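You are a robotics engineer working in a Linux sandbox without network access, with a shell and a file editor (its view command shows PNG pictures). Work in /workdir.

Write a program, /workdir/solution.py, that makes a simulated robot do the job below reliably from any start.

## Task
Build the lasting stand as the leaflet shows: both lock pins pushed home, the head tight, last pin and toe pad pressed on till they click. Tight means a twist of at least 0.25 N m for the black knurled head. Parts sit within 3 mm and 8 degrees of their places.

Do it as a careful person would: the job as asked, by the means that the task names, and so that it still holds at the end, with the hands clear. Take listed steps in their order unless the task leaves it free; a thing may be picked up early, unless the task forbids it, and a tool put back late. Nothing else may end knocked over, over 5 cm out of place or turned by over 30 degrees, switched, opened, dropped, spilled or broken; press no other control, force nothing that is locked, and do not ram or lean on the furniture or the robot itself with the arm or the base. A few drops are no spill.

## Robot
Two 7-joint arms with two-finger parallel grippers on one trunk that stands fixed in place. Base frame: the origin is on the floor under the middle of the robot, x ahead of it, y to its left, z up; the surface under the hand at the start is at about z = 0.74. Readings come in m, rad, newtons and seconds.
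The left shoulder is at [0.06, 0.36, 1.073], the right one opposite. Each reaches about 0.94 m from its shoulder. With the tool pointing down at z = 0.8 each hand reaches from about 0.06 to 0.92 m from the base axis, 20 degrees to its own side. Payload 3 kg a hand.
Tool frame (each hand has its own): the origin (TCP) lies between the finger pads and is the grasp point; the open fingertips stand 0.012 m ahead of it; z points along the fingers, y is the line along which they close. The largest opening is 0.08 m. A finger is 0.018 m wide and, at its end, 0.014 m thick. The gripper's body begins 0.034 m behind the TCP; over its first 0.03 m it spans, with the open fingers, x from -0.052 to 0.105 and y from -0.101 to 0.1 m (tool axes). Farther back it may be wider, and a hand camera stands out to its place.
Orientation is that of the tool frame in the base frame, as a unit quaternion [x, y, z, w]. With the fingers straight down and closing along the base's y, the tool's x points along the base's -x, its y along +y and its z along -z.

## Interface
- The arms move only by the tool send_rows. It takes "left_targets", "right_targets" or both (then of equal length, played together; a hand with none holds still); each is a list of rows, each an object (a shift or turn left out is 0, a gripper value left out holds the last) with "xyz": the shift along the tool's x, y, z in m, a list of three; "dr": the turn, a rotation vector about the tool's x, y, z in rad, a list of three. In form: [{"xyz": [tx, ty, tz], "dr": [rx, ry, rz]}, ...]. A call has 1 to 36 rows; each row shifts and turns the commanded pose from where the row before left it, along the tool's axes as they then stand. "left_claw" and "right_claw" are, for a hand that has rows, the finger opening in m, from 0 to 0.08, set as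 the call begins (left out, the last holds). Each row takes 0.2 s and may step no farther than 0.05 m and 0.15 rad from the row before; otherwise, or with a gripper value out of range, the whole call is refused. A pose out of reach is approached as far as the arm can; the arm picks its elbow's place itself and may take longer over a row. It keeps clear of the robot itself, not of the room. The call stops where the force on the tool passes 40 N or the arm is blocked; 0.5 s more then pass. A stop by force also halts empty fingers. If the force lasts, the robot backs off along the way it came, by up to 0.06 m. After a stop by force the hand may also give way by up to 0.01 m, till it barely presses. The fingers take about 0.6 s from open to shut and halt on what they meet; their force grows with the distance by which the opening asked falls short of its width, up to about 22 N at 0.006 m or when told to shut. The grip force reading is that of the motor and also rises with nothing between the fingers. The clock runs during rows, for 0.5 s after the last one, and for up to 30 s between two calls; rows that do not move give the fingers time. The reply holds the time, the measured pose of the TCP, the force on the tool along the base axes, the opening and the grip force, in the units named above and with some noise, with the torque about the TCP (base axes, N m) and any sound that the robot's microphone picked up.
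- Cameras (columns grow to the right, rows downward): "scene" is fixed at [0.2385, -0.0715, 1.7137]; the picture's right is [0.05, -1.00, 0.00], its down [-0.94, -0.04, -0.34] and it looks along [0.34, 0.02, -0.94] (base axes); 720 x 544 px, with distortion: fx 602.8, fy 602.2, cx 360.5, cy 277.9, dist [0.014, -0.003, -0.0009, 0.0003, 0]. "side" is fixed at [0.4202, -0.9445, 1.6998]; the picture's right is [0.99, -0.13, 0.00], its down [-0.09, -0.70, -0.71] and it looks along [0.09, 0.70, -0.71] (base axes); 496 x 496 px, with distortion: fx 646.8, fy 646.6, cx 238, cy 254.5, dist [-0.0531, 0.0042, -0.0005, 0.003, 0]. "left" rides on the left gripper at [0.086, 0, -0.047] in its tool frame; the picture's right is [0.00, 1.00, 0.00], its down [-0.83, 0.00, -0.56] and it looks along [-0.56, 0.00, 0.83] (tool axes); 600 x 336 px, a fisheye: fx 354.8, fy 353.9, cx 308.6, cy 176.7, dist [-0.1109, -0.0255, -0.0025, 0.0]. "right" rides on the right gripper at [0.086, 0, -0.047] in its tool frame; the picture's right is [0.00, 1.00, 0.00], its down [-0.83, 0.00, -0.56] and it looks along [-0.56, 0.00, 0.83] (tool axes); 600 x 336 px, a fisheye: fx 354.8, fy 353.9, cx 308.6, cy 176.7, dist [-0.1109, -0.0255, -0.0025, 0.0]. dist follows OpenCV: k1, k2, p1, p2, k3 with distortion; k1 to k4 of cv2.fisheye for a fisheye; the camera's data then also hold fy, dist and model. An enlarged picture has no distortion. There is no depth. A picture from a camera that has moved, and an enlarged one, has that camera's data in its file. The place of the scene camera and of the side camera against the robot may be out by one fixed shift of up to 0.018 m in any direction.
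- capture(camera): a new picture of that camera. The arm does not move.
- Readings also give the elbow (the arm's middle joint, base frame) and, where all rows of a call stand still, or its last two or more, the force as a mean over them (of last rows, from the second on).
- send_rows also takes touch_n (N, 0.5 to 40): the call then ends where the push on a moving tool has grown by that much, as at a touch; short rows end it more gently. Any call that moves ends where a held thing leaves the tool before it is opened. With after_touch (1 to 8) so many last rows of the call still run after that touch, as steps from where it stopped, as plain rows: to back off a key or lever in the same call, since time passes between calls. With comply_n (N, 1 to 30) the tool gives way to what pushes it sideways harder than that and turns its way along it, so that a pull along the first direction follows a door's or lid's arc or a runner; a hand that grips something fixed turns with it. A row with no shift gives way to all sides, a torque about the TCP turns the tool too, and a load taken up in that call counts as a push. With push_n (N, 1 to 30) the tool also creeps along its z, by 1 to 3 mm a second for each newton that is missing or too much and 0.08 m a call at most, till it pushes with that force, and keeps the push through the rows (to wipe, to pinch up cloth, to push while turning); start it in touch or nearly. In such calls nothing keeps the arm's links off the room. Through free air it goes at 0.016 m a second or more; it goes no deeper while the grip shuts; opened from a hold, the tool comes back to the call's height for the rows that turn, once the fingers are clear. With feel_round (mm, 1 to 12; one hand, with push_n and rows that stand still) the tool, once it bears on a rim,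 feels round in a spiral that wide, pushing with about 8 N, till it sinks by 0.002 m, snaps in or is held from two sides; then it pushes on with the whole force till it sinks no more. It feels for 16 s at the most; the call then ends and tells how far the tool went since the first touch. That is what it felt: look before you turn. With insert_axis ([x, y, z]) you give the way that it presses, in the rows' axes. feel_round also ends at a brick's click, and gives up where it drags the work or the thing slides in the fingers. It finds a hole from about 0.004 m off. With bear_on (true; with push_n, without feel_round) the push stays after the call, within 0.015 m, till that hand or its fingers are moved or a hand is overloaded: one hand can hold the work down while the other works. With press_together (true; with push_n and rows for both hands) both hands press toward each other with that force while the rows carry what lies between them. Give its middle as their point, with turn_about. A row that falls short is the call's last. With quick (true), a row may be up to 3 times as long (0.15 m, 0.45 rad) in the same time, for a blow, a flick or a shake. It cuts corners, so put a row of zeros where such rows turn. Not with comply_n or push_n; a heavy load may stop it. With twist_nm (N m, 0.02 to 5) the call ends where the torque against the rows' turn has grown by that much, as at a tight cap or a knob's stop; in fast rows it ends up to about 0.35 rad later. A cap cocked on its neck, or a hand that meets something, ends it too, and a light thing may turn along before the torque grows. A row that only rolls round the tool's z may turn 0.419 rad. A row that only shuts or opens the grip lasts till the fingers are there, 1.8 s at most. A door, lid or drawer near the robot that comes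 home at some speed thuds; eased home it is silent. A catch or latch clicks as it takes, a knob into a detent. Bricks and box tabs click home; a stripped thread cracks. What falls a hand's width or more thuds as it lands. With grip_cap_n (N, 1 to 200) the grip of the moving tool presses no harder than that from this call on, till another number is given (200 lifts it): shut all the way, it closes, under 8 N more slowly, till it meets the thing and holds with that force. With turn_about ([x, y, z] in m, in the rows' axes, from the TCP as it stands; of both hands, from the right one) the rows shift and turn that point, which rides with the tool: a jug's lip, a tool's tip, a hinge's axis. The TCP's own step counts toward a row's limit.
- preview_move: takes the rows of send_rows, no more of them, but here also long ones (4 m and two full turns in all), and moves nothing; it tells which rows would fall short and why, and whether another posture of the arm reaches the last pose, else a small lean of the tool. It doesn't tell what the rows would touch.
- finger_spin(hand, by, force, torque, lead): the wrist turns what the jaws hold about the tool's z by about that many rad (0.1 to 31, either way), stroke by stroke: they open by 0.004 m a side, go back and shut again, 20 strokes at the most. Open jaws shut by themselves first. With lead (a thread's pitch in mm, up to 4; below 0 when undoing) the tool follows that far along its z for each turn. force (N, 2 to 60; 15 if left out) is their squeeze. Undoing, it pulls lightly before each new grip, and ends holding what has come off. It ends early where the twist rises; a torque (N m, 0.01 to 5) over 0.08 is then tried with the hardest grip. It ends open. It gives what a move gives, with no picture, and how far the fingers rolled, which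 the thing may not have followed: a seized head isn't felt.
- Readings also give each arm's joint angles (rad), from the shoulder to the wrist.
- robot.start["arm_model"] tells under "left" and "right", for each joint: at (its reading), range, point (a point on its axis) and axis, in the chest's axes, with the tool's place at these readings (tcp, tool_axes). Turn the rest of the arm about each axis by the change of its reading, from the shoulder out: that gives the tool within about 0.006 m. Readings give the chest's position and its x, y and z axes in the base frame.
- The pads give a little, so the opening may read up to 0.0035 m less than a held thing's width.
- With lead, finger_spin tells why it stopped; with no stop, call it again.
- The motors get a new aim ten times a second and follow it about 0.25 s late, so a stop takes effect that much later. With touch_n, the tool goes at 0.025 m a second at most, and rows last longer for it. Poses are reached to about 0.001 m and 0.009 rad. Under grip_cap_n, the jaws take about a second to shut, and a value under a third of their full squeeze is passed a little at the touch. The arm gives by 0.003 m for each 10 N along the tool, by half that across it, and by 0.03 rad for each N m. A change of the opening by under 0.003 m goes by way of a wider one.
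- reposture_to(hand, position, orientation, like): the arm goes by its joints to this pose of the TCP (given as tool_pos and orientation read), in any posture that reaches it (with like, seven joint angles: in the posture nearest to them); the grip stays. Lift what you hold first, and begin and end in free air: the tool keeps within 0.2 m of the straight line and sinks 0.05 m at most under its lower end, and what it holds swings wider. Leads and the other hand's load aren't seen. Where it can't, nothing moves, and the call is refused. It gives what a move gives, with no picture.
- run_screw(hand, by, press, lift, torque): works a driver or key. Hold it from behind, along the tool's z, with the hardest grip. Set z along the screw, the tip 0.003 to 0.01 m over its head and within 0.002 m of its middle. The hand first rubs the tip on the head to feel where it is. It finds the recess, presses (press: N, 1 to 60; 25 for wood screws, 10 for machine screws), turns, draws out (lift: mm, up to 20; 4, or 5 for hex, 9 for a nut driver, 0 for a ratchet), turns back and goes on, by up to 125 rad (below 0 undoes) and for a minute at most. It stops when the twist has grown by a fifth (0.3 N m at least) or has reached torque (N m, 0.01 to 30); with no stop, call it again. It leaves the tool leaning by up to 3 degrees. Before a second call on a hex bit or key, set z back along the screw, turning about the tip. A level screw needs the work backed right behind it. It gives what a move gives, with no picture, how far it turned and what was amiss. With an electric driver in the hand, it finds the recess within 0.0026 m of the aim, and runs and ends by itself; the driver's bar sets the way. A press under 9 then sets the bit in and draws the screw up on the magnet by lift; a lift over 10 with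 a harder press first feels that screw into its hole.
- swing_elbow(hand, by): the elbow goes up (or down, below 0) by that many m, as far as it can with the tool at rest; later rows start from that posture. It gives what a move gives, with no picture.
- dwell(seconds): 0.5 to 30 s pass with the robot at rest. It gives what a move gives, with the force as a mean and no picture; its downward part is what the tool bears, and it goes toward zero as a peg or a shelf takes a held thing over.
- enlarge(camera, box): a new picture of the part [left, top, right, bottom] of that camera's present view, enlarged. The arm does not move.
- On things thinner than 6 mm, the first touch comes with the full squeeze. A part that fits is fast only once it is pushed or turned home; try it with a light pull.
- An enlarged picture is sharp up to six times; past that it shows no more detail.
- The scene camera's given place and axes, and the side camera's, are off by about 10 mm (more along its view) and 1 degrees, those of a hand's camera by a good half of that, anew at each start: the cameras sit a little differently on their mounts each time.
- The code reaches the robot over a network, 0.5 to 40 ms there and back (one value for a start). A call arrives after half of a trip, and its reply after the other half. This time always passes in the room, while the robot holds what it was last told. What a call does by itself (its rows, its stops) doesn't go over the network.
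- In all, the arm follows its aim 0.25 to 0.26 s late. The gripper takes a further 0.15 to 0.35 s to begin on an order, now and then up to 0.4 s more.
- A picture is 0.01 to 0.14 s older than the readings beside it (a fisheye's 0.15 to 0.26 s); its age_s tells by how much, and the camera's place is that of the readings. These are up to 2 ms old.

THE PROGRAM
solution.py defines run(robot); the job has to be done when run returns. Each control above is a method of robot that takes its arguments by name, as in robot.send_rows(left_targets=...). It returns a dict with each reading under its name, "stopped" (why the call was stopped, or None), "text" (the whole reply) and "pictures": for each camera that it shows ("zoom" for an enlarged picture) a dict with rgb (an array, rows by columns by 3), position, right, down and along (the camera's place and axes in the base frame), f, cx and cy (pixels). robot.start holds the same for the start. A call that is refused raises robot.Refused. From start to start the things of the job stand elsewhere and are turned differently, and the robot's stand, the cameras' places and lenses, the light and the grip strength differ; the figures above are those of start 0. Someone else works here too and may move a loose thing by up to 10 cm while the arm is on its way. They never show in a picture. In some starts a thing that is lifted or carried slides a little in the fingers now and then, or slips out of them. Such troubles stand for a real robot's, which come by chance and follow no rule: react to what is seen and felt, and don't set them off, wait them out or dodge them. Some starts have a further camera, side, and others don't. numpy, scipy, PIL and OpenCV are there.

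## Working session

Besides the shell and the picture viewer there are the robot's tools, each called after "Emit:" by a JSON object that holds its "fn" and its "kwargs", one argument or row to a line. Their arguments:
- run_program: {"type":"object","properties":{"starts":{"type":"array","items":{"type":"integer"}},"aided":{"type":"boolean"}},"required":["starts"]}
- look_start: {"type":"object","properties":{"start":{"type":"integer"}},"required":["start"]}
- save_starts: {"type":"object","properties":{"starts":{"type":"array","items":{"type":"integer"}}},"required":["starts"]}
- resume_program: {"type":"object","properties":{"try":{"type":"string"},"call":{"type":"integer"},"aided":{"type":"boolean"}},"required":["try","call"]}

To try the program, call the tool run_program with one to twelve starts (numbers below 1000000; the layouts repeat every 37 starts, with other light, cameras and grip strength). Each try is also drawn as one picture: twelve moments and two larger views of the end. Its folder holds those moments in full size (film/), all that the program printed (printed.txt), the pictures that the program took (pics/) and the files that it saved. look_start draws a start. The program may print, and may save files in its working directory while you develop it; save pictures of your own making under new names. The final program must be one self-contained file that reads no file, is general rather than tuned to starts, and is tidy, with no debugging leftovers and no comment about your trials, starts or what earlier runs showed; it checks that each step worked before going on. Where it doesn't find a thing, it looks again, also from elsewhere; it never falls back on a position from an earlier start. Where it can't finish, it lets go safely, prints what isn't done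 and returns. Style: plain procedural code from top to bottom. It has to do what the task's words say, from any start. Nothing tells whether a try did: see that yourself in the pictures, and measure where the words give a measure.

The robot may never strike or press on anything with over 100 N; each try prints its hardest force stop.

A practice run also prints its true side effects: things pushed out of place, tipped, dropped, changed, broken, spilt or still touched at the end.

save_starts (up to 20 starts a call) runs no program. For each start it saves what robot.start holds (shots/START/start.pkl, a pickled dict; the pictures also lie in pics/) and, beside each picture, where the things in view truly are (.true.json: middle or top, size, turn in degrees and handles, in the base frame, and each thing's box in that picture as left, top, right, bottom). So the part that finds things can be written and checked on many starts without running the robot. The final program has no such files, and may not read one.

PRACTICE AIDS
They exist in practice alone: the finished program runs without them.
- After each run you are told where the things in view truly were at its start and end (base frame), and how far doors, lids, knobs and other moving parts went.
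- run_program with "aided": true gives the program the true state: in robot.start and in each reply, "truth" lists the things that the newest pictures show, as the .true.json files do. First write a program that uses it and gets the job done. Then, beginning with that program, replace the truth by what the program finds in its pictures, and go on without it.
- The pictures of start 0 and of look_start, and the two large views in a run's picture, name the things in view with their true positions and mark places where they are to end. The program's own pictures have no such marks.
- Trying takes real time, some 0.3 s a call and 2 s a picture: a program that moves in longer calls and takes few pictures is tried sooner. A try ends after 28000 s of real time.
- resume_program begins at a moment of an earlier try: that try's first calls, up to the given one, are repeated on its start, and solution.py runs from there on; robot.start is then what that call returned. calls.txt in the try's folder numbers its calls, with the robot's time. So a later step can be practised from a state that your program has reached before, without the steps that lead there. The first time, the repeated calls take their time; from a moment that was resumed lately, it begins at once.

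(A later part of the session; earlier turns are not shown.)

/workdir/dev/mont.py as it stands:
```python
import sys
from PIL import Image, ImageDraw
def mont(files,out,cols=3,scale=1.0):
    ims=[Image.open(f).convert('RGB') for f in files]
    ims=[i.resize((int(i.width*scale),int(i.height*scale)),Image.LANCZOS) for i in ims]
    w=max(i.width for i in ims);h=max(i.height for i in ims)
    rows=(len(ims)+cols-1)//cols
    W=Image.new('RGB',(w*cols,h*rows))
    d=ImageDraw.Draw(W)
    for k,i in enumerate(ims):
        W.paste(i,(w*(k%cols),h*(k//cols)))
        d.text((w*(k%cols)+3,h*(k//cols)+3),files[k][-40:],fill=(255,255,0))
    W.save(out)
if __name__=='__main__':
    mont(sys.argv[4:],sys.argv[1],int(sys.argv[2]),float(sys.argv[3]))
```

```bash
cd /workdir && cat dev/src/e_planning.py
```

```text
# ---------------------------------------------------------------- the leaflet

def step(parent, seat, depth, force, grips, sides, loose=0):
    """A part's seat on its parent; how far it slides on in a close fit, and with what push in newtons; the
    points and directions across which it may be gripped; the sides that may be up when it is put down; and
    how far it passes loosely over the column's stud before the close fit begins."""
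    return Record(parent=parent, seat=seat, depth=depth, force=force, grips=grips, sides=unit(np.array(sides)),
                  clear=depth + loose)


FROM_FRONT = about(Y, -90)
STEPS = {
    "column": step("foot", pose(22 * Z), 40, 6,
                   [(100 * Z, X), (100 * Z, Y)] + [(60 * Z, way) for way in all_round(12)[:6, :3, 0]], [Z, X]),
    "red pin": step("foot", pose((-23, 0, 46)) @ FROM_FRONT, 33, 4, [(12 * Z, X)], [X]),
    "holder": step("column", pose(80 * Z), 42, 3,
                   [(5 * Z, X), ((0, 28.4, 5), X), ((0, 28.4, 5), Z), ((0, 66, 11), X)], [Z, Z - 2 * Y], 16),
    "ring": step("column", pose(90 * Z), 24, 5, [(6 * Z, X)], [Z], 16),
    "arm": step("column", pose(102 * Z), 20, 3,
                [(11 * Z, X), ((0, -45, 11), X), ((0, -75, 11), X), ((0, -150, 32), Y)], [Z, X, -X, Y], 16),
    "head": step("column", pose(124 * Z), 4, 4, [(16 * Z, X)], [Z, X]),
    "last pin": step("head", pose(23 * Z), 9, 5, [(33 * Z, X), (15 * Z, X)], [X]),
    "post": step("arm", pose((0, -150, 6)), 36, 5, [(z * Z, way) for z in (50, 72) for way in (X, Y)], [X]),
    "white pin": step("arm", pose((-17, -150, 28)) @ FROM_FRONT, 23, 3, [(12 * Z, X)], [X]),
    "pad": step("post", pose(87 * Z) @ about(Z, 90), 8, 5, [(9 * Z, X), (9 * Z, Y)], [Z, -Z, X, Y]),
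}
LOCK_PINS = ("red pin", "white pin")
CLICKING = ("last pin", "pad")


def seat_of(job, part):
    return job.things[STEPS[part.name].parent].pose @ STEPS[part.name].seat


def release_pose(job, part):
    """How far a part is pushed. The head stops on its thread, and the ring slides the last bit by itself,
    because the palm would meet the column."""
    return seat_of(job, part) @ pose(Z * {"ring": 8, "head": 10}.get(part.name, 0))


def nearest_fold(shape, at, like):
    """Of the poses in which a shape fills the same room as at this one, the one turned most like another."""
    if shape.folds > 2:
        return pose(at[:3, 3], (swing(like[:3, 2], at[:3, 2]) @ like)[:3, :3])
    options = at @ all_round(shape.folds)
    return options[np.argmin(turn_between(options, like))]


def off_goal(part, goal):
    """How far a part is short of a goal, how far its tip is beside it, and by how many degrees it is turned."""
    goal = nearest_fold(part.shape, goal, part.pose)
    offset, tip = inv(goal) @ part.pose, Z * part.shape.skin[:, 2].min()
    return offset[2, 3], norm(moved(offset, tip)[:2]), turn_between(goal, part.pose)


# ---------------------------------------------------------------- keeping clear

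MAP_CORNER, MAP_CELL, MAP_SIZE = np.array([200, -800]), 2, (500, 750)
APPROACH = 45


def terrain(job, without=None, planned=()):
    """Maps of the height of everything, and of the floor and the ceiling under what overhangs;
    one set for each margin that may be kept to the sides."""
    top, floor, ceiling = np.float32([TABLE, TABLE, 2000])[:, None, None] * np.ones(MAP_SIZE, np.float32)
    solids = [(moved(thing.pose, solid), planes @ inv(thing.pose)) for thing in [*known_things(job), *planned]
              if thing is not without for solid, planes in zip(thing.shape.solids, thing.shape.planes)]
    for corners, planes in sorted(solids, key=lambda solid: solid[0][:, 2].min()):
        cells = np.clip((corners[:, :2] - MAP_CORNER) // MAP_CELL, 0, np.subtract(MAP_SIZE, 1)).astype(int)
        patch = tuple(slice(low, high + 1) for low, high in zip(cells.min(0), cells.max(0)))
        places = (np.moveaxis(np.mgrid[patch], 0, -1) + 0.5) * MAP_CELL + MAP_CORNER
        rise = planes[:, 2] + 1e-9
        heights = -(places @ planes[:, :2].T + planes[:, 3]) / rise
        upper, lower = heights[..., rise > 0].min(-1), heights[..., rise < 0].max(-1)
        ceiling[patch] = np.where((upper > lower) & (lower > top[patch] + 30), lower, ceiling[patch])
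        floor[patch] = np.where(ceiling[patch] == np.float32(lower), top[patch], floor[patch])
        top[patch] = np.where(upper > lower, np.maximum(upper, top[patch]), top[patch])
    floor = np.where(ceiling < 2000, floor, top)
    maps = {}
    for margin, size, times in ((2, 3, 1), (8, 7, 1), (20, 13, 1), (50, 11, 3)):
        disc = cv2.getStructuringElement(cv2.MORPH_ELLIPSE, (size, size))
        top, floor = (cv2.dilate(layer, disc, iterations=times) for layer in (top, floor))
        ceiling = cv2.erode(ceiling, disc, iterations=times)
        maps[margin] = top, floor, ceiling
    return maps


def clearance(maps, points, from_above=False):
    """How far each set of points stays clear of the terrain in height."""
    cells = np.int32((points[..., :2] - MAP_CORNER) / MAP_CELL)
    cells = np.ravel_multi_index((cells[..., 0], cells[..., 1]), MAP_SIZE, mode="clip")
    (top, floor, ceiling), z = maps, points[..., 2]
    room = z - top.take(cells)
    if not from_above:
        room = np.maximum(room, np.minimum(z - floor.take(cells), ceiling.take(cells) - z))
    return room.min(-1)


def finger_points(job, widths):
    points = job.finger.skin + np.multiply.outer(np.divide(widths, 2), Y)[..., None, :]
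    return np.concatenate([points, points * (1, -1, 1)], -2)


def route(job, hand, goal, load=None):
    """A way to a goal that passes over everything; a load is kept low."""
    poses = sweep(job, hand, goal)
    points = [job.body.skin, finger_points(job, opening(job, hand)),
              finger_points(job, 60) if load is None else moved(load.grip, load.shape.skin)]
    heights = poses[:, 2, 3].copy()
    maps, balls = terrain(job, load), arm_balls(job.arms[hand], solve_arm(job.arms[hand], poses)[0])
    needed = heights + np.maximum(20 - clearance(maps[20], moved(poses, np.vstack(points)), True),
                                  80 - clearance(maps[50], balls[:, :-2], True))
    if load is not None:
        heights[1:-1] = heights.min()
    apart = norm(poses[:, None, :2, 3] - poses[:, :2, 3], axis=2) + turn_between(poses[:, None], poses)
    heights = (np.maximum(needed, heights) - np.maximum(apart - 10, 0) * 1.5).max(1)
    poses[:, 2, 3] = np.minimum(np.maximum.accumulate(heights), np.maximum.accumulate(heights[::-1])[::-1])
    return [*poses, goal]


# ---------------------------------------------------------------- choosing grips

def grips_near(skin, frame):
    """The grips with the tool turned like a frame and a little way from it: pose, width, weakness, and
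    how easily a push along the part's axis would turn the part in the fingers."""
    points = moved(inv(frame), skin.skin)
    near = (np.abs(points[:, 0]) < 16) & (points[:, 2] < 13)
    facing = points[near & (np.abs(skin.normals @ frame[:3, 1]) > 0.98)]
    balance, points = points[:, ::2].mean(0), points[near]
    places = lattice((5, 0, 9), 1)[:, None] - 9 * Z
    places = places[(places[:, 0, 0] % 5 == 0) & (places[:, 0, 2] % 3 == 0)]
    x, y, z = (points - places).T
    half = np.where((np.abs(x) < 10.5) & (z < 13), np.abs(y), 0).max(0)
    x, y, z = (facing - places).T
    touched = (np.abs(x) < 8) & (np.abs(z - 3.5) < 7.5) & (np.abs(y) > half - 1.1)
    shares = touched / np.maximum(touched.sum(0), 1)
    centre = shares.T @ facing[:, ::2]
    spread = np.sqrt(np.abs(shares.T @ facing[:, ::2] ** 2 - centre ** 2).sum(1) + 1e-6)
    weakness = ((8 + norm(centre - balance, axis=1) / 3) / spread + half / 30
                + norm(centre - places[:, 0, ::2] - (0, 3.5), axis=1) ** 2 / 30)
    good = (half < 32) & (spread > 2) & (np.abs(np.sum(shares * np.sign(y), 0)) < 0.6)
    leverage = norm(moved(frame, np.insert(centre, 1, 0, 1))[:, :2], axis=1) / spread
    return frame @ pose(places[good, 0]), 2 * half[good], weakness[good], leverage[good]


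def list_grips(job, part):
    """Tool poses in a part's frame that grip it, with the width and the weakness of each grip."""
    skin = make_shape(part.shape.solids, [], 20, 1.5)
    grips = []
    for point, across in STEPS[part.name].grips:
        for way in (across, -across)[:1 + part.shape.folds % 2]:
            ahead = -Z if way @ Z == 0 else X
            frames = pose(point, np.c_[np.cross(way, ahead), way, ahead]) @ about(Y, np.arange(0, 360, 5))
            grips += [grips_near(skin, frame) for frame in frames]
    tools, widths, weakness, leverage = map(np.concatenate, zip(*grips))
    clear = np.ones(len(tools), bool)
    points = moved(inv(tools), part.shape.skin[::2])
    for solid, planes in zip(job.body.solids, job.body.planes):
        near = np.nonzero(np.all((points > solid.min(0) - 5) & (points < solid.max(0) + 5), -1))
        clear[near[0][outside(points[near], planes) < 5]] = False
    return Record(tools=tools[clear], widths=widths[clear], weakness=weakness[clear], leverage=leverage[clear])


def finger_room(job, maps, tools, widths):
    """Whether fingers that are this far open can come to these tool poses along their own direction."""
    fingers = finger_points(job, widths)
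    return np.all([clearance(maps[2], moved(tools, fingers - back * Z), back == APPROACH) > 1.5
                   for back in (0, APPROACH / 2, APPROACH)], 0)


def rate(job, maps, tools, widths):
    """For each hand, how awkward it is to grip or let go at each of these tool poses (inf: it can't)."""
    costs = np.full((len(HANDS), len(tools)), np.inf)
    tilt, slant = angle_between(tools[:, :3, 2], -Z), np.abs(tools[:, 2, 1])
    fit = np.flatnonzero((tilt < 63) & (slant < 0.45))
    for spare in (0, 7):
        fit = fit[finger_room(job, maps, tools[fit], widths[fit] + spare)]
    for back in (0, APPROACH):
        fit = fit[clearance(maps[8], moved(tools[fit], job.body.skin - back * Z), True) > 4]
    tools, widths = tools[fit], widths[fit]
    near = np.clip(1 - clearance(maps[20], moved(tools, job.body.skin), True) / 15, 0, 1)
    common = (tilt[fit] / 35) ** 2 + 4 * slant[fit] + near + ~finger_room(job, maps, tools, widths + 16)
    for cost, hand, other in zip(costs, HANDS, HANDS[::-1]):
        joints, strain = solve_arm(job.arms[hand], tools)
        balls = arm_balls(job.arms[hand], joints)
        waiting = np.vstack([arm_balls(job.arms[other], joints_now(job, other))[0], tool_pose(job, other)[:3, 3]])
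        apart = cKDTree(waiting).query(balls)[0].min(1) > 230
        cost[fit] = np.where(apart & (clearance(maps[50], balls[:, :-2], True) > 65), common + strain, np.inf)
    return costs


def rate_grips(job, maps, part, at):
    """For each hand and grip, the cost of holding a part at a pose, and the tool's pose for that."""
    tools = (at @ all_round(part.shape.folds))[:, None] @ part.grips.tools
    costs = rate(job, maps, tools.reshape(-1, 4, 4), np.tile(part.grips.widths, len(tools))).reshape(2, len(tools), -1)
    return Record(at=at, costs=costs.min(1), tools=tools[costs.argmin(1), np.arange(tools.shape[1])])


def seating_cost(part):
    """Seating is easiest with the part's axis near the fingers and in the camera's sight;
    the head has to be held along its axis to be screwed."""
    tools = part.grips.tools
    aside, behind = norm(tools[:, :2, 3], axis=1), -inv(tools)[:, 0, 3]
    if part.name == "head":
        return np.where((aside < 1) & (tools[:, 2, 2] < -0.9999), 0, np.inf)
    return np.where(aside < 95, part.grips.leverage / 2 + np.clip(behind / 15, 0, 2), np.inf)


def free_spots(job, maps, part):
    """Two places on the board, between the stand and the robot, with room to put a part down."""
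    places = moved(job.things["board"].pose, lattice((40, 260, 0), 10) + (-90, -45, 0))
    radii = np.arange(0, part.shape.radius + 70, 8)
    rings = np.array([circle(radius, 1) for radius in radii])
    room = 8 * np.cumprod(clearance(maps[2], places[:, None, None] + rings, True) > 0, 1).sum(1)
    merit = np.where(room > part.shape.radius / 2 + 20, room - np.abs(places[:, 1]) / 5, -np.inf)
    best = places[np.argmax(merit)]
    merit[norm(places - best, axis=1) < 110] = -np.inf
    return [best, places[np.argmax(merit)]]


def still_to_come(job, part):
    """The parts that go on before this one and are not on yet, as they will stand."""
    things = dict(job.things)
    for name in list(STEPS)[:list(STEPS).index(part.name)]:
        if not things[name].seated:
            things[name] = Record(shape=things[name].shape, pose=things[STEPS[name].parent].pose @ STEPS[name].seat)
    return Record(things=things), [things[name] for name in STEPS if things[name] is not job.things[name]]


def plan_move(job, part):
    """The next move of a part: to its seat if one grip does for that, else to where it can be gripped better.
    Before its turn, a part is only moved if the growing stand would shut it in."""
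    future, planned = still_to_come(job, part)
    maps = terrain(job, part, planned)
    weakness = part.grips.weakness
    start, seat = (rate_grips(job, maps, part, at) for at in (part.pose, release_pose(future, part)))
    seat.costs += seating_cost(part)
    stops = [seat]
    if (start.costs + seat.costs + weakness).min() > (seat.costs + weakness).min() + 7:
        for spot in free_spots(job, maps, part):
            poses = pose(spot) @ resting_poses(part.shape, STEPS[part.name].sides, 12, 100)
            poses = poses[clearance(maps[8], moved(poses, part.shape.skin), True) > -1]
            stops += [rate_grips(job, maps, part, levelled(part.shape, at)) for at in poses]
    moves = np.array([[(a.costs + b.costs + weakness).min() + 4 for b in stops] for a in [start, *stops]])
    upright = np.array([0] + [stop.at[2, 2] for stop in stops[1:]])
    moves[1:][(upright > 0.3) & (upright < 0.99)] = np.where(upright >= 0.99, 4, np.inf)  # A leaning part settles flat.
    remaining = np.r_[0, np.full(len(stops) - 1, np.inf)]
    for _ in range(4):
        remaining = np.minimum(remaining, (moves[1:] + remaining).min(1))
    totals, otherwise = moves[0] + remaining, np.inf
    if planned:
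        maps, otherwise, remaining[0] = terrain(job, part), totals.min(), np.inf
        start = rate_grips(job, maps, part, part.pose)
        totals = np.array([(start.costs + stop.costs + weakness).min() + 6 for stop in stops]) + remaining
    if totals.min() >= otherwise:
        return None
    stop = stops[np.argmin(totals)]
    hand, grip = np.unravel_index(np.argmin(start.costs + stop.costs + weakness), stop.costs.shape)
    tools, width = np.array([start.tools[hand, grip], stop.tools[hand, grip]]), part.grips.widths[grip]
    return Record(hand=HANDS[hand], grip=grip, width=width, pick=tools[0], place=tools[1], seating=stop is seat,
                  claws=width + np.where(finger_room(job, maps, tools, width + 16), 16, 7))
```

```bash
cd /workdir && cat dev/src/f_handling.py dev/src/g_job.py dev/debug.py
```

```text
# ---------------------------------------------------------------- handling parts

def travel(job, hand, goal, load=None, **options):
    reply = glide(job, hand, route(job, hand, goal, load), 25 if load else 42, rests=2, **options)
    return not reply["stopped"] and norm((tool_pose(job, hand) - goal)[:3, 3]) < 15


def park(job, hand):
    return any(travel(job, hand, watch_pose(job, hand)) for _ in range(3))


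def let_go(job, hand, claw):
    set_claw(job, hand, max(claw, opening(job, hand) + 7))
    glide(job, hand, [tool_pose(job, hand) @ pose(-APPROACH * Z)], 8)


def holds(job, hand, part):
    """Whether the fingers still hold the part; if so, its pose follows the tool."""
    part.pose = tool_pose(job, hand) @ part.grip
    return opening(job, hand) > 3


def pick_up(job, part, move):
    """Grips a part, after a last look at it from close by."""
    hand, planned = move.hand, part.pose
    if not travel(job, hand, move.pick @ pose(-APPROACH * Z), claw=move.claws[0]):
        return False
    share = best_fit(job, look(job, HANDS, middle_of(part), part.shape.radius + 15), part, [planned])
    goal = nearest_fold(part.shape, part.pose, planned) if part.shape.folds > 8 else part.pose
    goal = goal @ inv(planned) @ move.pick
    if share < 0.4 or norm((goal - move.pick)[:3, 3]) > 6 or turn_between(goal, move.pick) > 12:
        return False
    glide(job, hand, [goal @ pose(-APPROACH * Z), goal], 5, touch_n=6)
    if norm((tool_pose(job, hand) - goal)[:3, 3]) < 4:
        set_claw(job, hand, 0)
        if -4.5 < opening(job, hand) - move.width < 2.5:
            part.grip = inv(goal) @ part.pose
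            return True
    let_go(job, hand, move.claws[0])
    return False


def measure_held(job, hand, part, parent=None):
    """Sees how a part sits in the fingers, and in the same pictures how its parent stands."""
    if not holds(job, hand, part):
        return False
    expected = part.pose
    views = look(job, HANDS, (expected[:3, 3] + middle_of(part)) / 2 - 15 * Z, 50 + part.shape.radius / 2)
    share = best_fit(job, views, part, [expected])
    if share < 0.6:
        fitted = part.pose
        inspect(job, views, part, jostled(part.shape, expected[None], 10, 30), (16, 16, 16))
        share = best_fit(job, views, part, [fitted, part.pose], (0.7, 0.5))
    if share < 0.35:
        part.pose = expected
        return False
    if parent:
        refit(job, views, parent)
        adjust(job, views, [part, parent], [free(part, 1, 2), free(parent, 0.3, 0.3), *map(wobble, views)], (0.7, 0.5))
    part.grip = inv(tool_pose(job, hand)) @ part.pose
    return True


def put_down(job, hand, part, goal, claw):
    """Sets a held part down on the board, till it is felt to touch."""
    if travel(job, hand, pose(20 * Z) @ goal @ inv(part.grip), part):
        if measure_held(job, hand, part):
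            goal = nearest_fold(part.shape, goal, part.pose)
        if holds(job, hand, part):
            tool = goal @ inv(part.grip)
            glide(job, hand, [pose(15 * Z) @ tool, pose(3 * Z) @ tool], 4, touch_n=5)
            glide(job, hand, [pose(-8 * Z) @ tool], 0.8, touch_n=3)
    holds(job, hand, part)
    let_go(job, hand, claw)


def put_aside(job, hand, part):
    """Sets a held part down on a free spot, in the easiest way that its present grip allows."""
    maps, tool = terrain(job, part), tool_pose(job, hand)
    spot = free_spots(job, maps, part)[0]
    goals = pose(spot) @ resting_poses(part.shape, STEPS[part.name].sides, 12)
    goals = (goals[:, None] @ all_round(part.shape.folds)).reshape(-1, 4, 4)
    costs = rate(job, maps, goals @ inv(part.grip), np.full(len(goals), opening(job, hand)))[HANDS.index(hand)]
    goal = goals[np.argmin(costs)]
    if np.isinf(costs.min()):
        lowest = moved(tool @ part.grip, part.shape.skin)[:, 2].min()
        goal = pose(spot - (*middle_of(part)[:2], lowest)) @ tool @ part.grip
    put_down(job, hand, part, goal, 0)


def push(job, hand, part, goal, short, pace, force):
    """Pushes a held part toward a goal till it is so far short of it, or till that force is felt."""
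    reply = glide(job, hand, [goal @ pose(short * Z) @ inv(part.grip)], pace, touch_n=force)
    part.fast |= part.name in CLICKING and "snap" in reply["text"]
    return reply["stopped"]


def feel_for_hole(job, hand, part, goal, force):
    axis = -goal[:3, 2] @ tool_pose(job, hand)[:3, :3]
    reply = send(job, hand, [], rests=6, push_n=force, feel_round=2.5, insert_axis=axis.tolist())
    part.fast |= part.name in CLICKING and "heard: snap" in reply["text"]


def line_up(job, hand, part, goal, gap):
    """Moves a held part onto a goal's axis, a gap short of the goal; if it is nearer, it draws back first."""
    drawn_back = pose(max(gap - off_goal(part, goal)[0], 0) * goal[:3, 2]) @ part.pose
    glide(job, hand, [drawn_back, goal @ pose(gap * Z)] @ inv(part.grip), 4, rests=2, touch_n=6)


def slide_home(job, hand, part):
    """Lines a held part up with its parent and pushes it on, looking again after each move."""
    step = STEPS[part.name]
    pushes, corrections, touching = 0, 0, False
    while measure_held(job, hand, part, job.things[step.parent]):
        goal = nearest_fold(part.shape, release_pose(job, part), part.pose)
        short, beside, turn = off_goal(part, goal)
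        if touching and short < 1.5 and (part.fast or part.name not in CLICKING):
            return True
        if turn > 30 or pushes == 7 or corrections == 6:
            return False
        entered, force = short < step.depth - 3 and beside < 4, step.force + pushes
        astray = beside > 0.8 + 0.3 * corrections or turn > 1.5 + 0.5 * corrections
        if entered:
            gap = short if turn > 4 and not corrections else None
        elif beside > 3 or turn > 8:
            gap = short + 2 if is_engaged(job, part) else step.clear + 4
        else:
            again = pushes % 2 == 0 if touching else astray or short > step.depth + 7
            gap = step.depth + 3 if again else None
        if gap is not None:
            line_up(job, hand, part, goal, gap)
            corrections, touching = corrections + 1, False
            continue
        if part.name in CLICKING and entered:
            push(job, hand, part, goal, -12, 0.6, 18 + 2 * pushes)
        elif touching and pushes % 2 and (short > 4 or not entered):
            feel_for_hole(job, hand, part, goal, force)
        elif short < 6 or not push(job, hand, part, goal, 3, 1.5, force):
            push(job, hand, part, goal, 0 if part.name == "ring" else -8, 0.6, force)
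        pushes, corrections, touching = pushes + 1, 0, True
    return False


def is_engaged(job, part):
    """Whether a part is on its parent, however far."""
    short, beside, turn = off_goal(part, release_pose(job, part))
    return -14 < short < STEPS[part.name].clear - 1 and beside < 8 and turn < 45


def tighten(job, hand, head):
    """Screws the head down, centring the fingers on the column before each run of strokes."""
    column = job.things["column"]
    set_claw(job, hand, 48)
    for _ in range(6):
        on_axis = seat_of(job, head) @ pose(Z * (off_goal(head, seat_of(job, head))[0] + 19)) @ DOWN
        glide(job, hand, [nearest_fold(head.shape, on_axis, tool_pose(job, hand))], 3, touch_n=8)
        reply = command(job, "finger_spin", hand=hand, by=31, force=20, torque=0.4, lead=1.5)
        views = look(job, HANDS, middle_of(head) - 30 * Z, 80)
        if best_fit(job, views, head, [head.pose, pose(-4 * Z) @ head.pose]) < 0.3 or not is_engaged(job, head):
            return
        refit(job, views, column)
        if "torque asked" in str(reply["stopped"]):
            head.fast = off_goal(head, seat_of(job, head))[0] < 2
            return


def carry_out(job, part, move):
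    """Makes one move of a part and takes the hand back to where it waits."""
    hand, in_place = move.hand, move.seating and is_engaged(job, part)
    goal, part.fast = move.place @ inv(move.pick) @ part.pose, False
    if pick_up(job, part, move):
        if not in_place:
            glide(job, hand, [pose(28 * Z) @ tool_pose(job, hand)], 5)
        over_seat = goal @ pose(Z * (STEPS[part.name].clear + 14)) @ inv(part.grip)
        if not holds(job, hand, part):
            pass
        elif not move.seating:
            put_down(job, hand, part, goal, move.claws[1])
        elif (in_place or travel(job, hand, over_seat, part)) and slide_home(job, hand, part):
            if part.name == "head":
                tighten(job, hand, part)
            let_go(job, hand, move.claws[1])
        elif holds(job, hand, part) and not is_engaged(job, part):
            glide(job, hand, [pose(20 * goal[:3, 2]) @ tool_pose(job, hand)], 4, touch_n=8)
            put_aside(job, hand, part)
        else:
            let_go(job, hand, move.claws[1])
    park(job, hand)


# ---------------------------------------------------------------- the job

def prepare(robot):
    start = robot.start
    body, finger = gripper_shapes()
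    mounts = {hand: Record(pose=HAND_CAMERA) for hand in HANDS}
    mounts["scene"] = Record(pose=camera_pose(start["pictures"]["scene"]))
    things = {name: Record(name=name, shape=shape, pose=None, seated=False, fast=False)
              for name, shape in kit_shapes().items()}
    job = Record(robot=robot, reading=dict(start), overviews=[], things=things, mounts=mounts, body=body,
                 finger=finger, arms={hand: read_arm(start, hand) for hand in HANDS})
    for name in STEPS:
        things[name].grips = list_grips(job, things[name])
    return job


def find_foot(job):
    """Finds the foot anywhere in front of the robot, with whichever camera shows it."""
    return any(find_fixture(job, [camera], job.things["foot"], WORK_PLACE, 240) > 0.55 for camera in CAMERAS)


def calibrate(job):
    """Finds the foot and the board, and from views of them how each camera really sits on its mount."""
    foot, board = job.things["foot"], job.things["board"]
    for hand in HANDS:
        glide(job, hand, sweep(job, hand, watch_pose(job, hand)), 42, rests=2)
    if not find_foot(job):
        return False
    place, views, board.pose = middle_of(foot), [], pose(foot.pose[:3, 3])
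    for hand in HANDS:
        for goal in calibration_poses(job, hand):
            glide(job, hand, sweep(job, hand, goal), 42, rests=2)
            views += look(job, [hand], place, 125)
        glide(job, hand, sweep(job, hand, watch_pose(job, hand)), 42, rests=2)
    views += look(job, CAMERAS, place, 135)
    for view in views:
        seen = Record(name="foot", shape=foot.shape)
        coarse = sketch(resampled(view, 2), foot)
        seen.pose = scan([coarse], foot.shape, foot.pose @ about(Z, [-3, 0, 3]), lattice((45, 45, 0), 3))[0][0]
        view.pose = inv(eye_of(view)) @ foot.pose @ inv(seen.pose) @ eye_of(view)
        adjust(job, [view], [foot], [unknown(view, 10, 1)], (5, 3, 2, 1.5, 1, 0.7, 0.5))
    unknowns = [level(foot), unknown(job.mounts["scene"], 15, 1), *(unknown(job.mounts[h], 6, 0.5) for h in HANDS)]
    board.pose = None
    adjust(job, views, [foot], [*unknowns, *map(wobble, views)], (1, 1, 0.7, 0.5))
    board.pose = foot.pose
    views += [view for tile in table_tiles(job) for view in look(job, ["scene"], tile, 260)]
    adjust(job, views, [board], [level(board)], (6, 3, 2))
    adjust(job, views, [foot, board], [*unknowns, level(board), *map(wobble, views)], (1.5, 1, 0.7, 0.5))
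    job.things["label"].pose = board.pose
    return share_shown(job, views, foot) > 0.6


def find_neighbour(job, thing):
    """Finds the leaflet behind the board, or the tray of heels to its right."""
    place = {"leaflet": (300, 60, TABLE - BOARD), "tray": (200, -570, TABLE - BOARD)}[thing.name]
    find_fixture(job, CAMERAS, thing, moved(job.things["board"].pose, np.array(place)), 60)


def search(job, part):
    """Finds a part; if it doesn't show from where the hands wait, they look from above the board."""
    found = locate(job, part)
    for hand in HANDS:
        for x in (-120, 0):
            if not found:
                side = np.sign(job.arms[hand].points[0, 1])
                above = job.things["board"].pose @ pose((x, side * 220 - 45, 330))
                travel(job, hand, above @ about(Y, -25) @ DOWN)
                found = locate(job, part)
                park(job, hand)
    return found


def take_stock(job):
    """Finds everything on the table; the post and the last pin are looked for in the rack's holes first."""
    things = job.things
    for name in ("leaflet", "tray"):
        find_neighbour(job, things[name])
    for name in ("post", "last pin", "arm", "holder", "red pin", "ring", "column", "pad", "head", "white pin"):
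        if name in RACK_HOLES:
            things[name].pose = things["board"].pose @ pose(RACK_HOLES[name])
        locate(job, things[name])
    return all([things[name].pose is not None or search(job, things[name]) for name in STEPS])


def review(job):
    """Sees whether everything still is where it was, and finds again what is not."""
    foot = job.things["foot"]
    built = [thing for thing in job.things.values() if thing.seated]
    views, before = look(job, CAMERAS, moved(foot.pose, np.array([0, -50, 80])), 160), foot.pose
    if refit(job, views, foot) < 0.4:
        find_fixture(job, CAMERAS, foot, before[:3, 3], 120)
        views = look(job, CAMERAS, moved(foot.pose, np.array([0, -50, 80])), 160)
    for part in built:
        part.pose = foot.pose @ inv(before) @ part.pose
    for part in built:
        refit(job, views, part)
    views = [view for tile in table_tiles(job) for view in look(job, ["scene"], tile, 260)]
    for name in ("leaflet", "tray", *STEPS):
        thing = job.things[name]
        if not thing.seated and thing.pose is not None and share_shown(job, views, thing) < 0.3:
            (locate if name in STEPS else find_neighbour)(job, thing)


def is_home(job, part):
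    """Looks closely whether a part sits in its seat, and is fast if it has to be."""
    if not is_engaged(job, part):
        return False
    views = look(job, CAMERAS, part.pose[:3, 3], 50 + part.shape.radius / 2)
    refit(job, views, job.things[STEPS[part.name].parent])
    seen = refit(job, views, part) > 0.35
    short, beside, turn = off_goal(part, seat_of(job, part))
    fast = part.fast or part.name not in ("head", *CLICKING)
    return seen and fast and short < (1.3 if part.name in LOCK_PINS else 2.8) and beside < 3 and turn < 7


def fit_part(job, part):
    """Brings a part into its seat, in as many moves as that takes."""
    part.seated = is_home(job, part)
    for _ in range(10):
        if part.seated:
            break
        review(job)
        move = search(job, part) and plan_move(job, part)
        if not move:
            break
        carry_out(job, part, move)
        part.seated = search(job, part) and is_home(job, part)
    return part.seated


def make_room(job):
    """Moves parts to the front that could not be reached once the stand is in the way."""
    for name in list(STEPS)[1:]:
        part = job.things[name]
        for _ in range(4):
            move = plan_move(job, part)
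            if not move:
                break
            carry_out(job, part, move)
            if not search(job, part):
                break


def run(robot):
    job = prepare(robot)
    if calibrate(job) and take_stock(job):
        make_room(job)
        all(fit_part(job, job.things[name]) for name in (*STEPS, *LOCK_PINS))
    missing = [name for name in STEPS if not job.things[name].seated]
    print("Not done: " + ", ".join(missing) if missing else "The stand is built.")


# ================================================================ debug
import pickle, time, sys, os
np.set_printoptions(precision=1, suppress=True, linewidth=200)
_L=open('log.txt','w'); _J=[None]; _t0=time.time(); _N=[0]; _LV=[None]
def _log(*a):
    j=_J[0]; _L.write('%5d '%(j.reading['time_s'] if j else 0)+' '.join(('%.2f'%x if isinstance(x,float) else str(x)) for x in a)+'\n'); _L.flush()
def _wrap(name,after,before=None):
    f=globals()[name]
    def g(*a,**k):
        if before: before(*a,**k)
        r=f(*a,**k); after(r,*a,**k); return r
    globals()[name]=g
def _rel(job,t): return 'none' if t.pose is None else '%s z%s'%((middle_of(t)-job.things['board'].pose[:3,3]).round().astype(int),t.pose[2,:3])
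def _draw(job,views,things,tag):
    ims=[]
    for v in views:
        k=480/max(v.rgb.shape); im=np.zeros((480,480,3),np.uint8); a=cv2.resize(v.rgb,None,fx=k,fy=k,interpolation=cv2.INTER_CUBIC)[:480,:480]; im[:a.shape[0],:a.shape[1]]=a
        for t in things:
            if t is None or t.pose is None: continue
            p,_,m,u,l=match_edges(v,t,visible_edges(job,v,t))
            for q,e in zip(to_pixels(v,moved(inv(eye_of(v)),p)),u): cv2.circle(im,tuple(np.round(((q+.5)*k-.5)*16).astype(int).tolist()),6,(0,255,0) if e<max(.6,v.grain) else (255,0,255),-1,cv2.LINE_AA,4)
        ims.append(im)
    if ims: cv2.imwrite('v_%04d_%s.jpg'%(job.reading['time_s'],tag.replace(' ','')),np.hstack(ims)[...,::-1],[1,85])
def _state(job): return dict(things={n:(t.pose,t.seated,t.fast) for n,t in job.things.items()},mounts={k:m.pose for k,m in job.mounts.items()},reading={k:v for k,v in job.reading.items() if k.startswith(HANDS+('time',))})
def _cmd(r,job,control,**k):
    h=k.get('hand') or ('left' if 'left_targets' in k else 'right'); heard=[l for l in r['text'].split('\n') if 'heard' in l]
    if 'feel_round' in k: heard+=[l[:150] for l in r['text'].split('\n') if 'feel' in l or 'felt' in l]
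    if r['stopped'] or heard or control!='send_rows' or 'feel_round' in k: _log('    ',control[:6],h[0],k.get('touch_n',''),str(r['stopped'])[:(28 if 'touch_n' in k else 150)],*heard,'F',np.array(r[h+'_wrist_force']),'op %.1f'%opening(job,h),r.get('fingers rolled',''))
_wrap('command',_cmd)
_wrap('prepare',lambda r,*a:_J.__setitem__(0,r))
_wrap('look',lambda r,*a:_LV.__setitem__(0,r))
_wrap('calibrate',lambda r,job:_log('calibrate',r,job.things['foot'].pose[:3,3],job.things['board'].pose[:3,3]))
_wrap('find_fixture',lambda r,job,c,t,*a:_log('fixture',t.name,r,t.pose[:2,3]))
_wrap('inspect_place',lambda r,job,v,t,p:(r[0]<.6) and (_log('   inspect',t.name,r[0],(p-job.things['board'].pose[:3,3]).round()),_N.__setitem__(0,_N[0]+1),_draw(job,v,[t],'insp%d'%_N[0]+t.name)))
def _loc(r,job,t):
    _log('locate',t.name,_rel(job,t),share_shown(job,_LV[0],t) if r else '')
    if job.overviews and job.reading['time_s']>90 or not r:
        for v in job.overviews: v.png=cv2.imencode('.png',v.rgb)[1]
        pickle.dump((_state(job),[{k:x for k,x in vars(v).items() if k in('camera','carrier','pose','png','f','centre','point','grain')} for v in job.overviews]),open('ov_%04d_%s.pkl'%(job.reading['time_s'],t.name.replace(' ','')),'wb')); _draw(job,_LV[0],[t],'found'+t.name)
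_wrap('locate',_loc)
def _plan(m,job,t):
    tl=lambda T:angle_between(T[:3,2],-Z)*np.sign(T[2,0]+1e-6)
    if m: _log('PLAN',t.name,m.hand,'seat' if m.seating else 'DOWN',t.grips.tools[m.grip][:3,3],'w%.0f %.0f>%.0f'%(m.width,tl(m.pick),tl(m.place)),m.claws-m.width)
    elif not still_to_come(job,t)[1]: _log('NO PLAN',t.name)
_wrap('plan_move',_plan,lambda job,t:pickle.dump(_state(job),open('st_%04d.pkl'%job.reading['time_s'],'wb')))
def _trav(r,job,h,goal,*a,**k):
    d=(joints_now(job,h)-solve_arm(job.arms[h],goal[None])[0])[0]
    if not r or abs(d).max()>.6 and goal[2,3]<1040: _log('   travel',r,h,(tool_pose(job,h)-goal)[:3,3],'joints',joints_now(job,h)[0],'dev',d)
_wrap('travel',_trav)
_wrap('pick_up',lambda r,job,t,m:(_log('  pick',r,share_shown(job,_LV[0],t),'op',opening(job,m.hand)),r or _draw(job,_LV[0],[t],'pick'+t.name)))
_G=[None]
def _meas(r,job,h,t,p=None):
    if opening(job,h)<=3: return _log('  LOST',t.name)
    e=twist_of(t.grip@inv(_G[0])); _log('  held' if r else '  HELD?','sh',share_shown(job,_LV[0],t),share_shown(job,_LV[0],p) if p else '','slid',e[:3],np.degrees(e[3:]),'off',np.array(off_goal(t,release_pose(job,t))) if p else '','F',np.array(job.reading[h+'_wrist_force'])); _draw(job,_LV[0],[t,p],t.name)
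_wrap('measure_held',_meas,lambda job,h,t,p=None:_G.__setitem__(0,t.grip))
_wrap('slide_home',lambda r,job,h,t:r or _log('  SLIDE FAILED',t.name))
_wrap('put_aside',lambda r,job,h,t:_log('  PUT ASIDE',t.name))
_wrap('is_home',lambda r,job,t:is_engaged(job,t) and (_log('HOME' if r else 'NOT HOME',t.name,np.array(off_goal(t,seat_of(job,t))),share_shown(job,_LV[0],t),t.fast,'real %.0f'%(time.time()-_t0)),_draw(job,_LV[0],[t,job.things[STEPS[t.name].parent]],'home'+t.name)))
_run=run
RESUME=None
def run(robot):
    try: _go(robot)
    except Exception as e:
        import traceback; t='CRASH %r '%e+' < '.join('%s:%d'%(f.name,f.lineno) for f in traceback.extract_tb(e.__traceback__)[::-1] if f.name!='g'); _log(t); print(t)
def _go(robot):
    if not RESUME:
        pickle.dump(dict(robot.start),open('start.pkl','wb')); return _run(robot)
    now=dict(robot.start); robot.start.update(pickle.load(open(os.path.dirname(RESUME)+'/start.pkl','rb'))); job=prepare(robot); job.reading.update(now); s=pickle.load(open(RESUME,'rb'))
    for n,v in s['things'].items(): t=job.things[n]; t.pose,t.seated,t.fast=v
    for k,p in s['mounts'].items(): job.mounts[k].pose=p
    all(fit_part(job, job.things[name]) for name in [n for n in STEPS if not job.things[n].seated]+list(LOCK_PINS))
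```

```bash
cd /workdir && cat dev/t3.py dev/t8.py dev/t9.py; cat dev/last.sh; cat runs/022_start111/log.txt | head -120
```

```text
from t1 import *

C=pickle.load(open('cal1.pkl','rb'))
def setup(f):
    d=load(f); job=mkjob(d); m,job.things['foot'].pose,job.things['board'].pose=C[d['id']]
    for k in m: job.mounts[k].pose=m[k]
    job.things['label'].pose=job.things['board'].pose; return d,job
def shapefit(build,par,cases,widths=(6,4,3,2,1,1,.7,.5),free=None):
    par=dict(par)
    for w in widths:
        m=build(**par); dP=[]; ky=lambda m:np.c_[m.points,(m.faces[0]+m.faces[1])*10,np.abs(m.along)*10]
        for n in par:
            m2=build(**{**par,n:par[n]+.004}); j=cKDTree(ky(m2)).query(ky(m))[1]; q=(m2.points[j]-m.points)/.004
            q-=m.along*(q*m.along).sum(1,keepdims=True); q[norm(q,axis=1)>5]=0; dP.append(q)
        A=np.eye(len(par))*3.;b=np.zeros(len(par))
        for job,V,t in cases:
            t.shape=m
            if free: adjust(job,V,[t],[unknown(t,*free)]+[wobble(v) for v in V],(w,))
            for v in V:
                i=visible_edges(job,v,t); p,a,miss,u,l=match_edges(v,t,i); wt=l/(1+(u/max(w,v.grain))**2)**2
                J=np.array([(q[i]@t.pose[:3,:3].T*a).sum(1) for q in dP]); A+=J*wt@J.T; b+=J*wt@miss
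        for n,s in zip(list(par),np.linalg.solve(A,b)): par[n]+=s
    print({k:round(float(v),2) for k,v in par.items()}); return par
if __name__=='__main__':
    D=[setup(f) for f in SETS[2:8]]
    def board(w=300,l=720,x=-20,y=-45,rw=50,rl=170,rh=20,rx=65,ry=-300,rc=5.5,bw=70,bl=70,bh=25,bx=40,by=156,bc=8,hw=24):
        return make_shape([slab(w,l,-14,0,(x,y)),slab(rw,rl,-1,rh,(rx,ry),rc),slab(bw,bl,-1,bh,(bx,by),bc)],[(square(hw,bh,(bx,by)),Z)],4.37,50)
    import inspect
    dfl=lambda f:{k:v.default for k,v in inspect.signature(f).parameters.items()}
    cases=[(job,views_of(job,d,'cal')+views_of(job,d,'tile')+views_of(job,d,'post')+views_of(job,d,'ring'),job.things['board']) for d,job in D]
    shapefit(board,dfl(board),cases)
    ims=[]
    for f in SETS[1:5]:
        d,job=setup(f); t=job.things['leaflet']; T=d['truth']['leaflet']; t.pose=pose(np.array(T['centre'])*1000-Z*133)@about(Z,T['yaw']+90)
        ims+=[draw(job,v,[t]) for v in views_of(job,d,'leaflet')]
    sheet(ims,'/tmp/m.png',4)
from t3 import *
R={**pickle.load(open('poses0.pkl','rb')),**pickle.load(open('poses1.pkl','rb'))}; G={}
def desc(job,m,t):
    g=t.grips.tools[m.grip]; tl=lambda T:angle_between(T[:3,2],-Z)*np.sign(T[2,0]+1e-6)
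    return '%s w%.0f %.0f>%.0f'%(m.hand[0],m.width,tl(m.pick),tl(m.place))
def chain(job,t):
    o=[]
    for k in range(5):
        t.pose=levelled(t.shape,t.pose); m=plan_move(job,t)
        if m is None: o.append('NONE'); break
        o.append(desc(job,m,t)); t.pose=m.place@inv(m.pick)@t.pose
        if m.seating: break
    t.pose=seat_of(job,t); t.seated=True; return t.name[:4]+' '+' + '.join(o).replace(', ',',')
def scene(f):
    d,job=setup(f); views_of(job,d,'foot')
    for (i,n),p in R.items():
        if i==d['id'] and n!='foot': job.things[n].pose=p
    r=job.things['ring']
    if r.pose[2,2]<0: r.pose=r.pose@pose(12*Z)@about(X,180)
    for n in STEPS:
        t=job.things[n]; t0=time.time()
        if n not in G: G[n]=list_grips(job,t); print(n,len(G[n].widths),'%.1f'%(time.time()-t0),end='; ')
        t.grips=G[n]; t.seated=False; t.pose=levelled(t.shape,t.pose)
    return d,job
def early(job):
    o=''
    for n in list(STEPS)[1:]:
        t=job.things[n]; m=plan_move(job,t)
        if m: o+='EARLY %s %s '%(n,desc(job,m,t)); t.pose=m.place@inv(m.pick)@t.pose
    return o
if __name__=='__main__':
  for f in SETS[int(sys.argv[1])::2]:
    d,job=scene(f); t0=time.time()
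    print(d['id'],d['S'][:2].round(),early(job),' | '.join(chain(job,job.things[n]) for n in STEPS),'%.0f'%(time.time()-t0),flush=True)
from t8 import *
for f in SETS[::5]:
    d,job=scene(f)
    for n in STEPS:
        t=job.things[n]
        if n in('holder','arm'): print(d['id'],chain(job,t))
        for s,nm in ((-Z,'-Z'),(X,'X')):
            if (n,nm) not in [('holder','-Z'),('holder','X'),('arm','-Z'),('pad','-Z'),('pad','X'),('head','-Z'),('column','X'),('post','X'),('last pin','X'),('ring','X')]: continue
            if n=='holder' and nm=='-Z': s=unit(-Z+.2*Y)
            t.pose=levelled(t.shape,pose(d['S']+(-95,-130,0))@resting_poses(t.shape,s[None],7)[-1]); print('    ',nm,chain(job,t))
        t.pose=seat_of(job,t); t.seated=True
cd /workdir; d=$(ls -d runs/* | tail -1); echo $d; tail -1 $d/calls.txt; head -${1:-0} $d/printed.txt | cut -c1-330; python3 dev/mont.py /tmp/m.png 5 0.6 $(ls $d/pics/*.png | grep -v 000_)
   14 fixture foot 0.84 [628.4   8. ]
   45 calibrate True [625.1  15.4 754.6] [624.9  15.5 755. ]
   45 fixture leaflet 0.89 [936.2 100.9]
   45 fixture tray 0.58 [ 823.6 -555.5]
   45 locate post [  66 -246   48] z[ 0. -0.  1.] 0.84
   45 locate last pin [  66 -346   38] z[0. 0. 1.] 0.83
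   45 locate arm [-152  -23   21] z[-0. -0.  1.] 0.76
   45 locate holder [-24 160  11] z[-0. -0.  1.] 0.84
   45 locate red pin [-100 -236   11] z[-0.  1.  0.] 0.80
   45 locate ring [-154  267    6] z[0. 0. 1.] 0.67
   45 locate column [-158  131   68] z[-0.  0.  1.] 0.82
   45 locate pad [ -74 -392    9] z[0. 0. 1.] 0.84
   45 locate head [   4 -234   16] z[-0.  0.  1.] 0.85
   45 locate white pin [-105 -306   11] z[-1. -0. -0.] 0.66
   45 locate column [-158  131   68] z[-0. -0.  1.] 0.82
   45 PLAN column right seat [  0.   0. 109.] w18 0>-0 [16. 16.]
  102   pick True 0.86 op 18.00
  108   held sh 0.88 0.88 slid [ 0.  -0.4  1.1] [-0.  -0.4 -0. ] off [56.8  0.2  0.7]
  110   held sh 0.86 0.91 slid [-0.2 -0.   0.2] [-0.  -0.   0.2] off [42.7  0.8  0.3]
  112   held sh 0.88 0.89 slid [ 0.2  0.  -0.2] [ 0.1  0.  -0.2] off [44.   0.8  0.7]
  113   held sh 0.87 0.89 slid [-0.  0.  0.] [-0.   0.   0.2] off [43.8  0.3  0.4]
  123      send_r r 6 stopped in row 10 (right han F [ 1.3  0.1 -4.4] op 18.0 
  123   held sh 0.89 0.91 slid [0.1 0.  0.1] [-0.   0.  -0.2] off [0.9 0.5 0.5]
  131 locate column [ 0  0 91] z[-0. -0.  1.] 0.77
  131 HOME column [0.  0.  0.6] 0.83 False real 226
  131 locate red pin [-100 -236   11] z[-0.  1.  0.] 0.83
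  131 PLAN red pin left seat [  0.  -11.5  22.9] w22 -24>-25 [16. 16.]
  142   pick True 0.86 op 20.80
  148    travel True left [ 0.5 -0.3 -0.1] joints [ 1.2  0.6 -0.5  2.3 -0.3  0.   1.1] dev [ 0.5  0.1 -0.4  0.1  0.8 -0.2 -0.6]
  148   held sh 0.84 0.88 slid [ 1.5 -0.1 -1.5] [ 0.2 -0.2  0.3] off [49.9  1.2  0.6]
  150   held sh 0.84 0.87 slid [-0.1 -0.1  0.1] [-0.2  0.   0.3] off [36.5  0.3  0.2]
  158      send_r l 4 stopped in row 12 (left hand F [-1.3  0.2  0. ] op 20.8 
  158   held sh 0.80 0.88 slid [ 0.1  0.1 -0.1] [ 0.3  0.  -0.1] off [0.5 0.5 0.3]
  166 locate red pin [-19   0  45] z[-0.  1. -0.] 0.81
  166 HOME red pin [0.8 0.9 1.8] 0.83 False real 285
  166 locate holder [-24 160  10] z[-0. -0.  1.] 0.86
  166 PLAN holder left seat [ 0.  74.7 24.2] w56 15>15 [16. 16.]
  177   pick True 0.77 op 55.30
  183   held sh 0.90 0.86 slid [ 1.7  0.2 -0.3] [ 0.7  0.7 -0.7] off [74.3  6.   1.9]
  185   held sh 0.90 0.87 slid [ 0.  0. -0.] [-0.  -0.2 -0.1] off [62.2  0.6  0.4]
  186   held sh 0.89 0.88 slid [-0.  0. -0.] [ 0.1 -0.1  0. ] off [61.7  0.8  0.5]
  188   held sh 0.90 0.87 slid [ 0.  -0.   0.1] [-0.  0. -0.] off [61.5  1.1  0.4]
  189   held sh 0.90 0.88 slid [-0. -0.  0.] [ 0.  -0.1 -0. ] off [62.1  0.3  0.2]
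  198      send_r l 6 stopped in row 17 (left hand F [2.  1.3 1.3] op 54.8 
  198   held sh 0.85 0.79 slid [-0.6  0.5  3.5] [-0.2 22.3 -1.8] off [41.7  0.7 23.4]
  203      send_r l 8 stopped in row 15 (left hand F [-0.7 -3.2 -1.4] op 48.8 
  203   held sh 0.82 0.73 slid [ 8.2 -0.3 -0.7] [ 0.8 28.   0.3] off [49.4  5.7 34.2]
  203   SLIDE FAILED holder
  207      send_r l  stopped in row 8 (left hand): the force on the tool passed its limit at 40 N (the readings are from after the stop); the commanded pose is now the mea heard: thud F [ 0.9  0.6 -1.4] op 21.5 
  207    travel False left [  95.5 -161.5  162.8] joints [ 0.3  0.4  0.3  1.7  0.   1.1 -1.4] dev [-0.  -0.1  0.3 -0.3 -0.2 -0.1  1.5]
  210   PUT ASIDE holder
  214 locate holder [-137   82   16] z[-0.4  0.2 -0.9] 0.85
  214 fixture foot 0.72 [615.   28.7]
  214 locate holder [-137   82   16] z[-0.4  0.2 -0.9] 0.85
  214 NO PLAN holder
```

```bash
cd /workdir && ls runs/022_start111 runs/023_start111 && export OMP_NUM_THREADS=1 OPENBLAS_NUM_THREADS=1 && python3 dev/mont.py /tmp/m.png 2 0.8 runs/022_start111/v_0189_holder.jpg runs/022_start111/v_0198_holder.jpg runs/022_start111/v_0158_redpin.jpg runs/022_start111/v_0113_column.jpg; cat dev/t1.py
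```

```text
runs/022_start111:
calls.txt
film
film.png
log.txt
ov_0214_holder.pkl
pics
printed.txt
solution.py
st_0045.pkl
st_0130.pkl
st_0166.pkl
st_0214.pkl
start.pkl
v_0108_column.jpg
v_0110_column.jpg
v_0112_column.jpg
v_0113_column.jpg
v_0122_column.jpg
v_0130_homecolumn.jpg
v_0147_redpin.jpg
v_0149_redpin.jpg
v_0158_redpin.jpg
v_0166_homeredpin.jpg
v_0182_holder.jpg
v_0185_holder.jpg
v_0186_holder.jpg
v_0187_holder.jpg
v_0189_holder.jpg
v_0198_holder.jpg
v_0202_holder.jpg
v_0214_foundholder.jpg

runs/023_start111:
calls.txt
film
film.png
log.txt
pics
printed.txt
solution.py
from off import *
K=kit_shapes(); B,Fi=gripper_shapes()
def mkjob(d):
    st=d['start']
    job=Record(robot=Record(start=st,enlarge=None),reading=dict(st),overviews={},arms={h:read_arm(st,h) for h in HANDS},body=B,finger=Fi,things={n:Record(name=n,shape=s,pose=None) for n,s in K.items()},mounts={h:Record(pose=HAND_CAMERA) for h in HANDS})
    job.mounts['scene']=Record(pose=camera_pose(st['pictures']['scene'])); return job
def cal(job,d):
    foot=job.things['foot']; foot.pose=pose(d['S']+(1,-1,0)); board=job.things['board']
    V=views_of(job,d,'cal')+views_of(job,d,'foot')
    for v in V:
        c=resampled(v,2); best=None
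        for o in (lattice((30,30,0),15) if v.camera=='scene' else lattice((8,8,0),8)):
            c.pose=pose(o); adjust(job,[c],[foot],[unknown(c,10,.1)],(8,5,3,2)); s=edge_support(job,[c],foot)[0][0]
            if best is None or s>best[0]: best=(s,c.pose)
        v.pose=best[1]; adjust(job,[v],[foot],[unknown(v,10,.6)])
    U=[unknown(foot,(30,30,.3),(.01,.01,10))]+[unknown(job.mounts[h],6,.5) for h in HANDS]+[unknown(job.mounts['scene'],15,1)]
    adjust(job,V,[foot],U+[wobble(v) for v in V],(1,1,.7,.5))
    board.pose=foot.pose; U+=[unknown(board,(3,3,.3),(.01,.01,1))]
    V+=views_of(job,d,'tile','scene')
    adjust(job,V,[foot,board],U+[wobble(v) for v in V],(1.5,1,.7,.5))
    return V
if __name__=='__main__':
  for sol.HALF in (0,.5):
    E=[];W=[];M={}
    for f in SETS:
        d=load(f); job=mkjob(d); t=time.time(); V=cal(job,d); foot=job.things['foot']
        e=twist_of(inv(pose(d['S']))@foot.pose)*[1,1,1,1e3,1e3,1e3]; E.append(e); s=edge_support(job,V,foot); W.append([twist_of(v.pose)*[1,1,1,1e3,1e3,1e3] for v in V])
        print(d['id'],e[[0,1,2,5]],twist_of(inv(pose(d['S']))@job.things['board'].pose)[:3],(s[0]/(s[1]+1))[:9],'%.1f'%(time.time()-t))
        M[d['id']]=({k:m.pose for k,m in job.mounts.items()},foot.pose,job.things['board'].pose)
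    print(np.mean(E,0),np.std(E,0)); print(np.sqrt(np.mean(np.square(W),0))[[0,1,2,6,7,8,9]])
    pickle.dump(M,open('cal%d.pkl'%(sol.HALF*2),'wb'))
  sheet([draw(job,v,[foot,job.things['board']]) for v in V],'/tmp/m.png',4)
```

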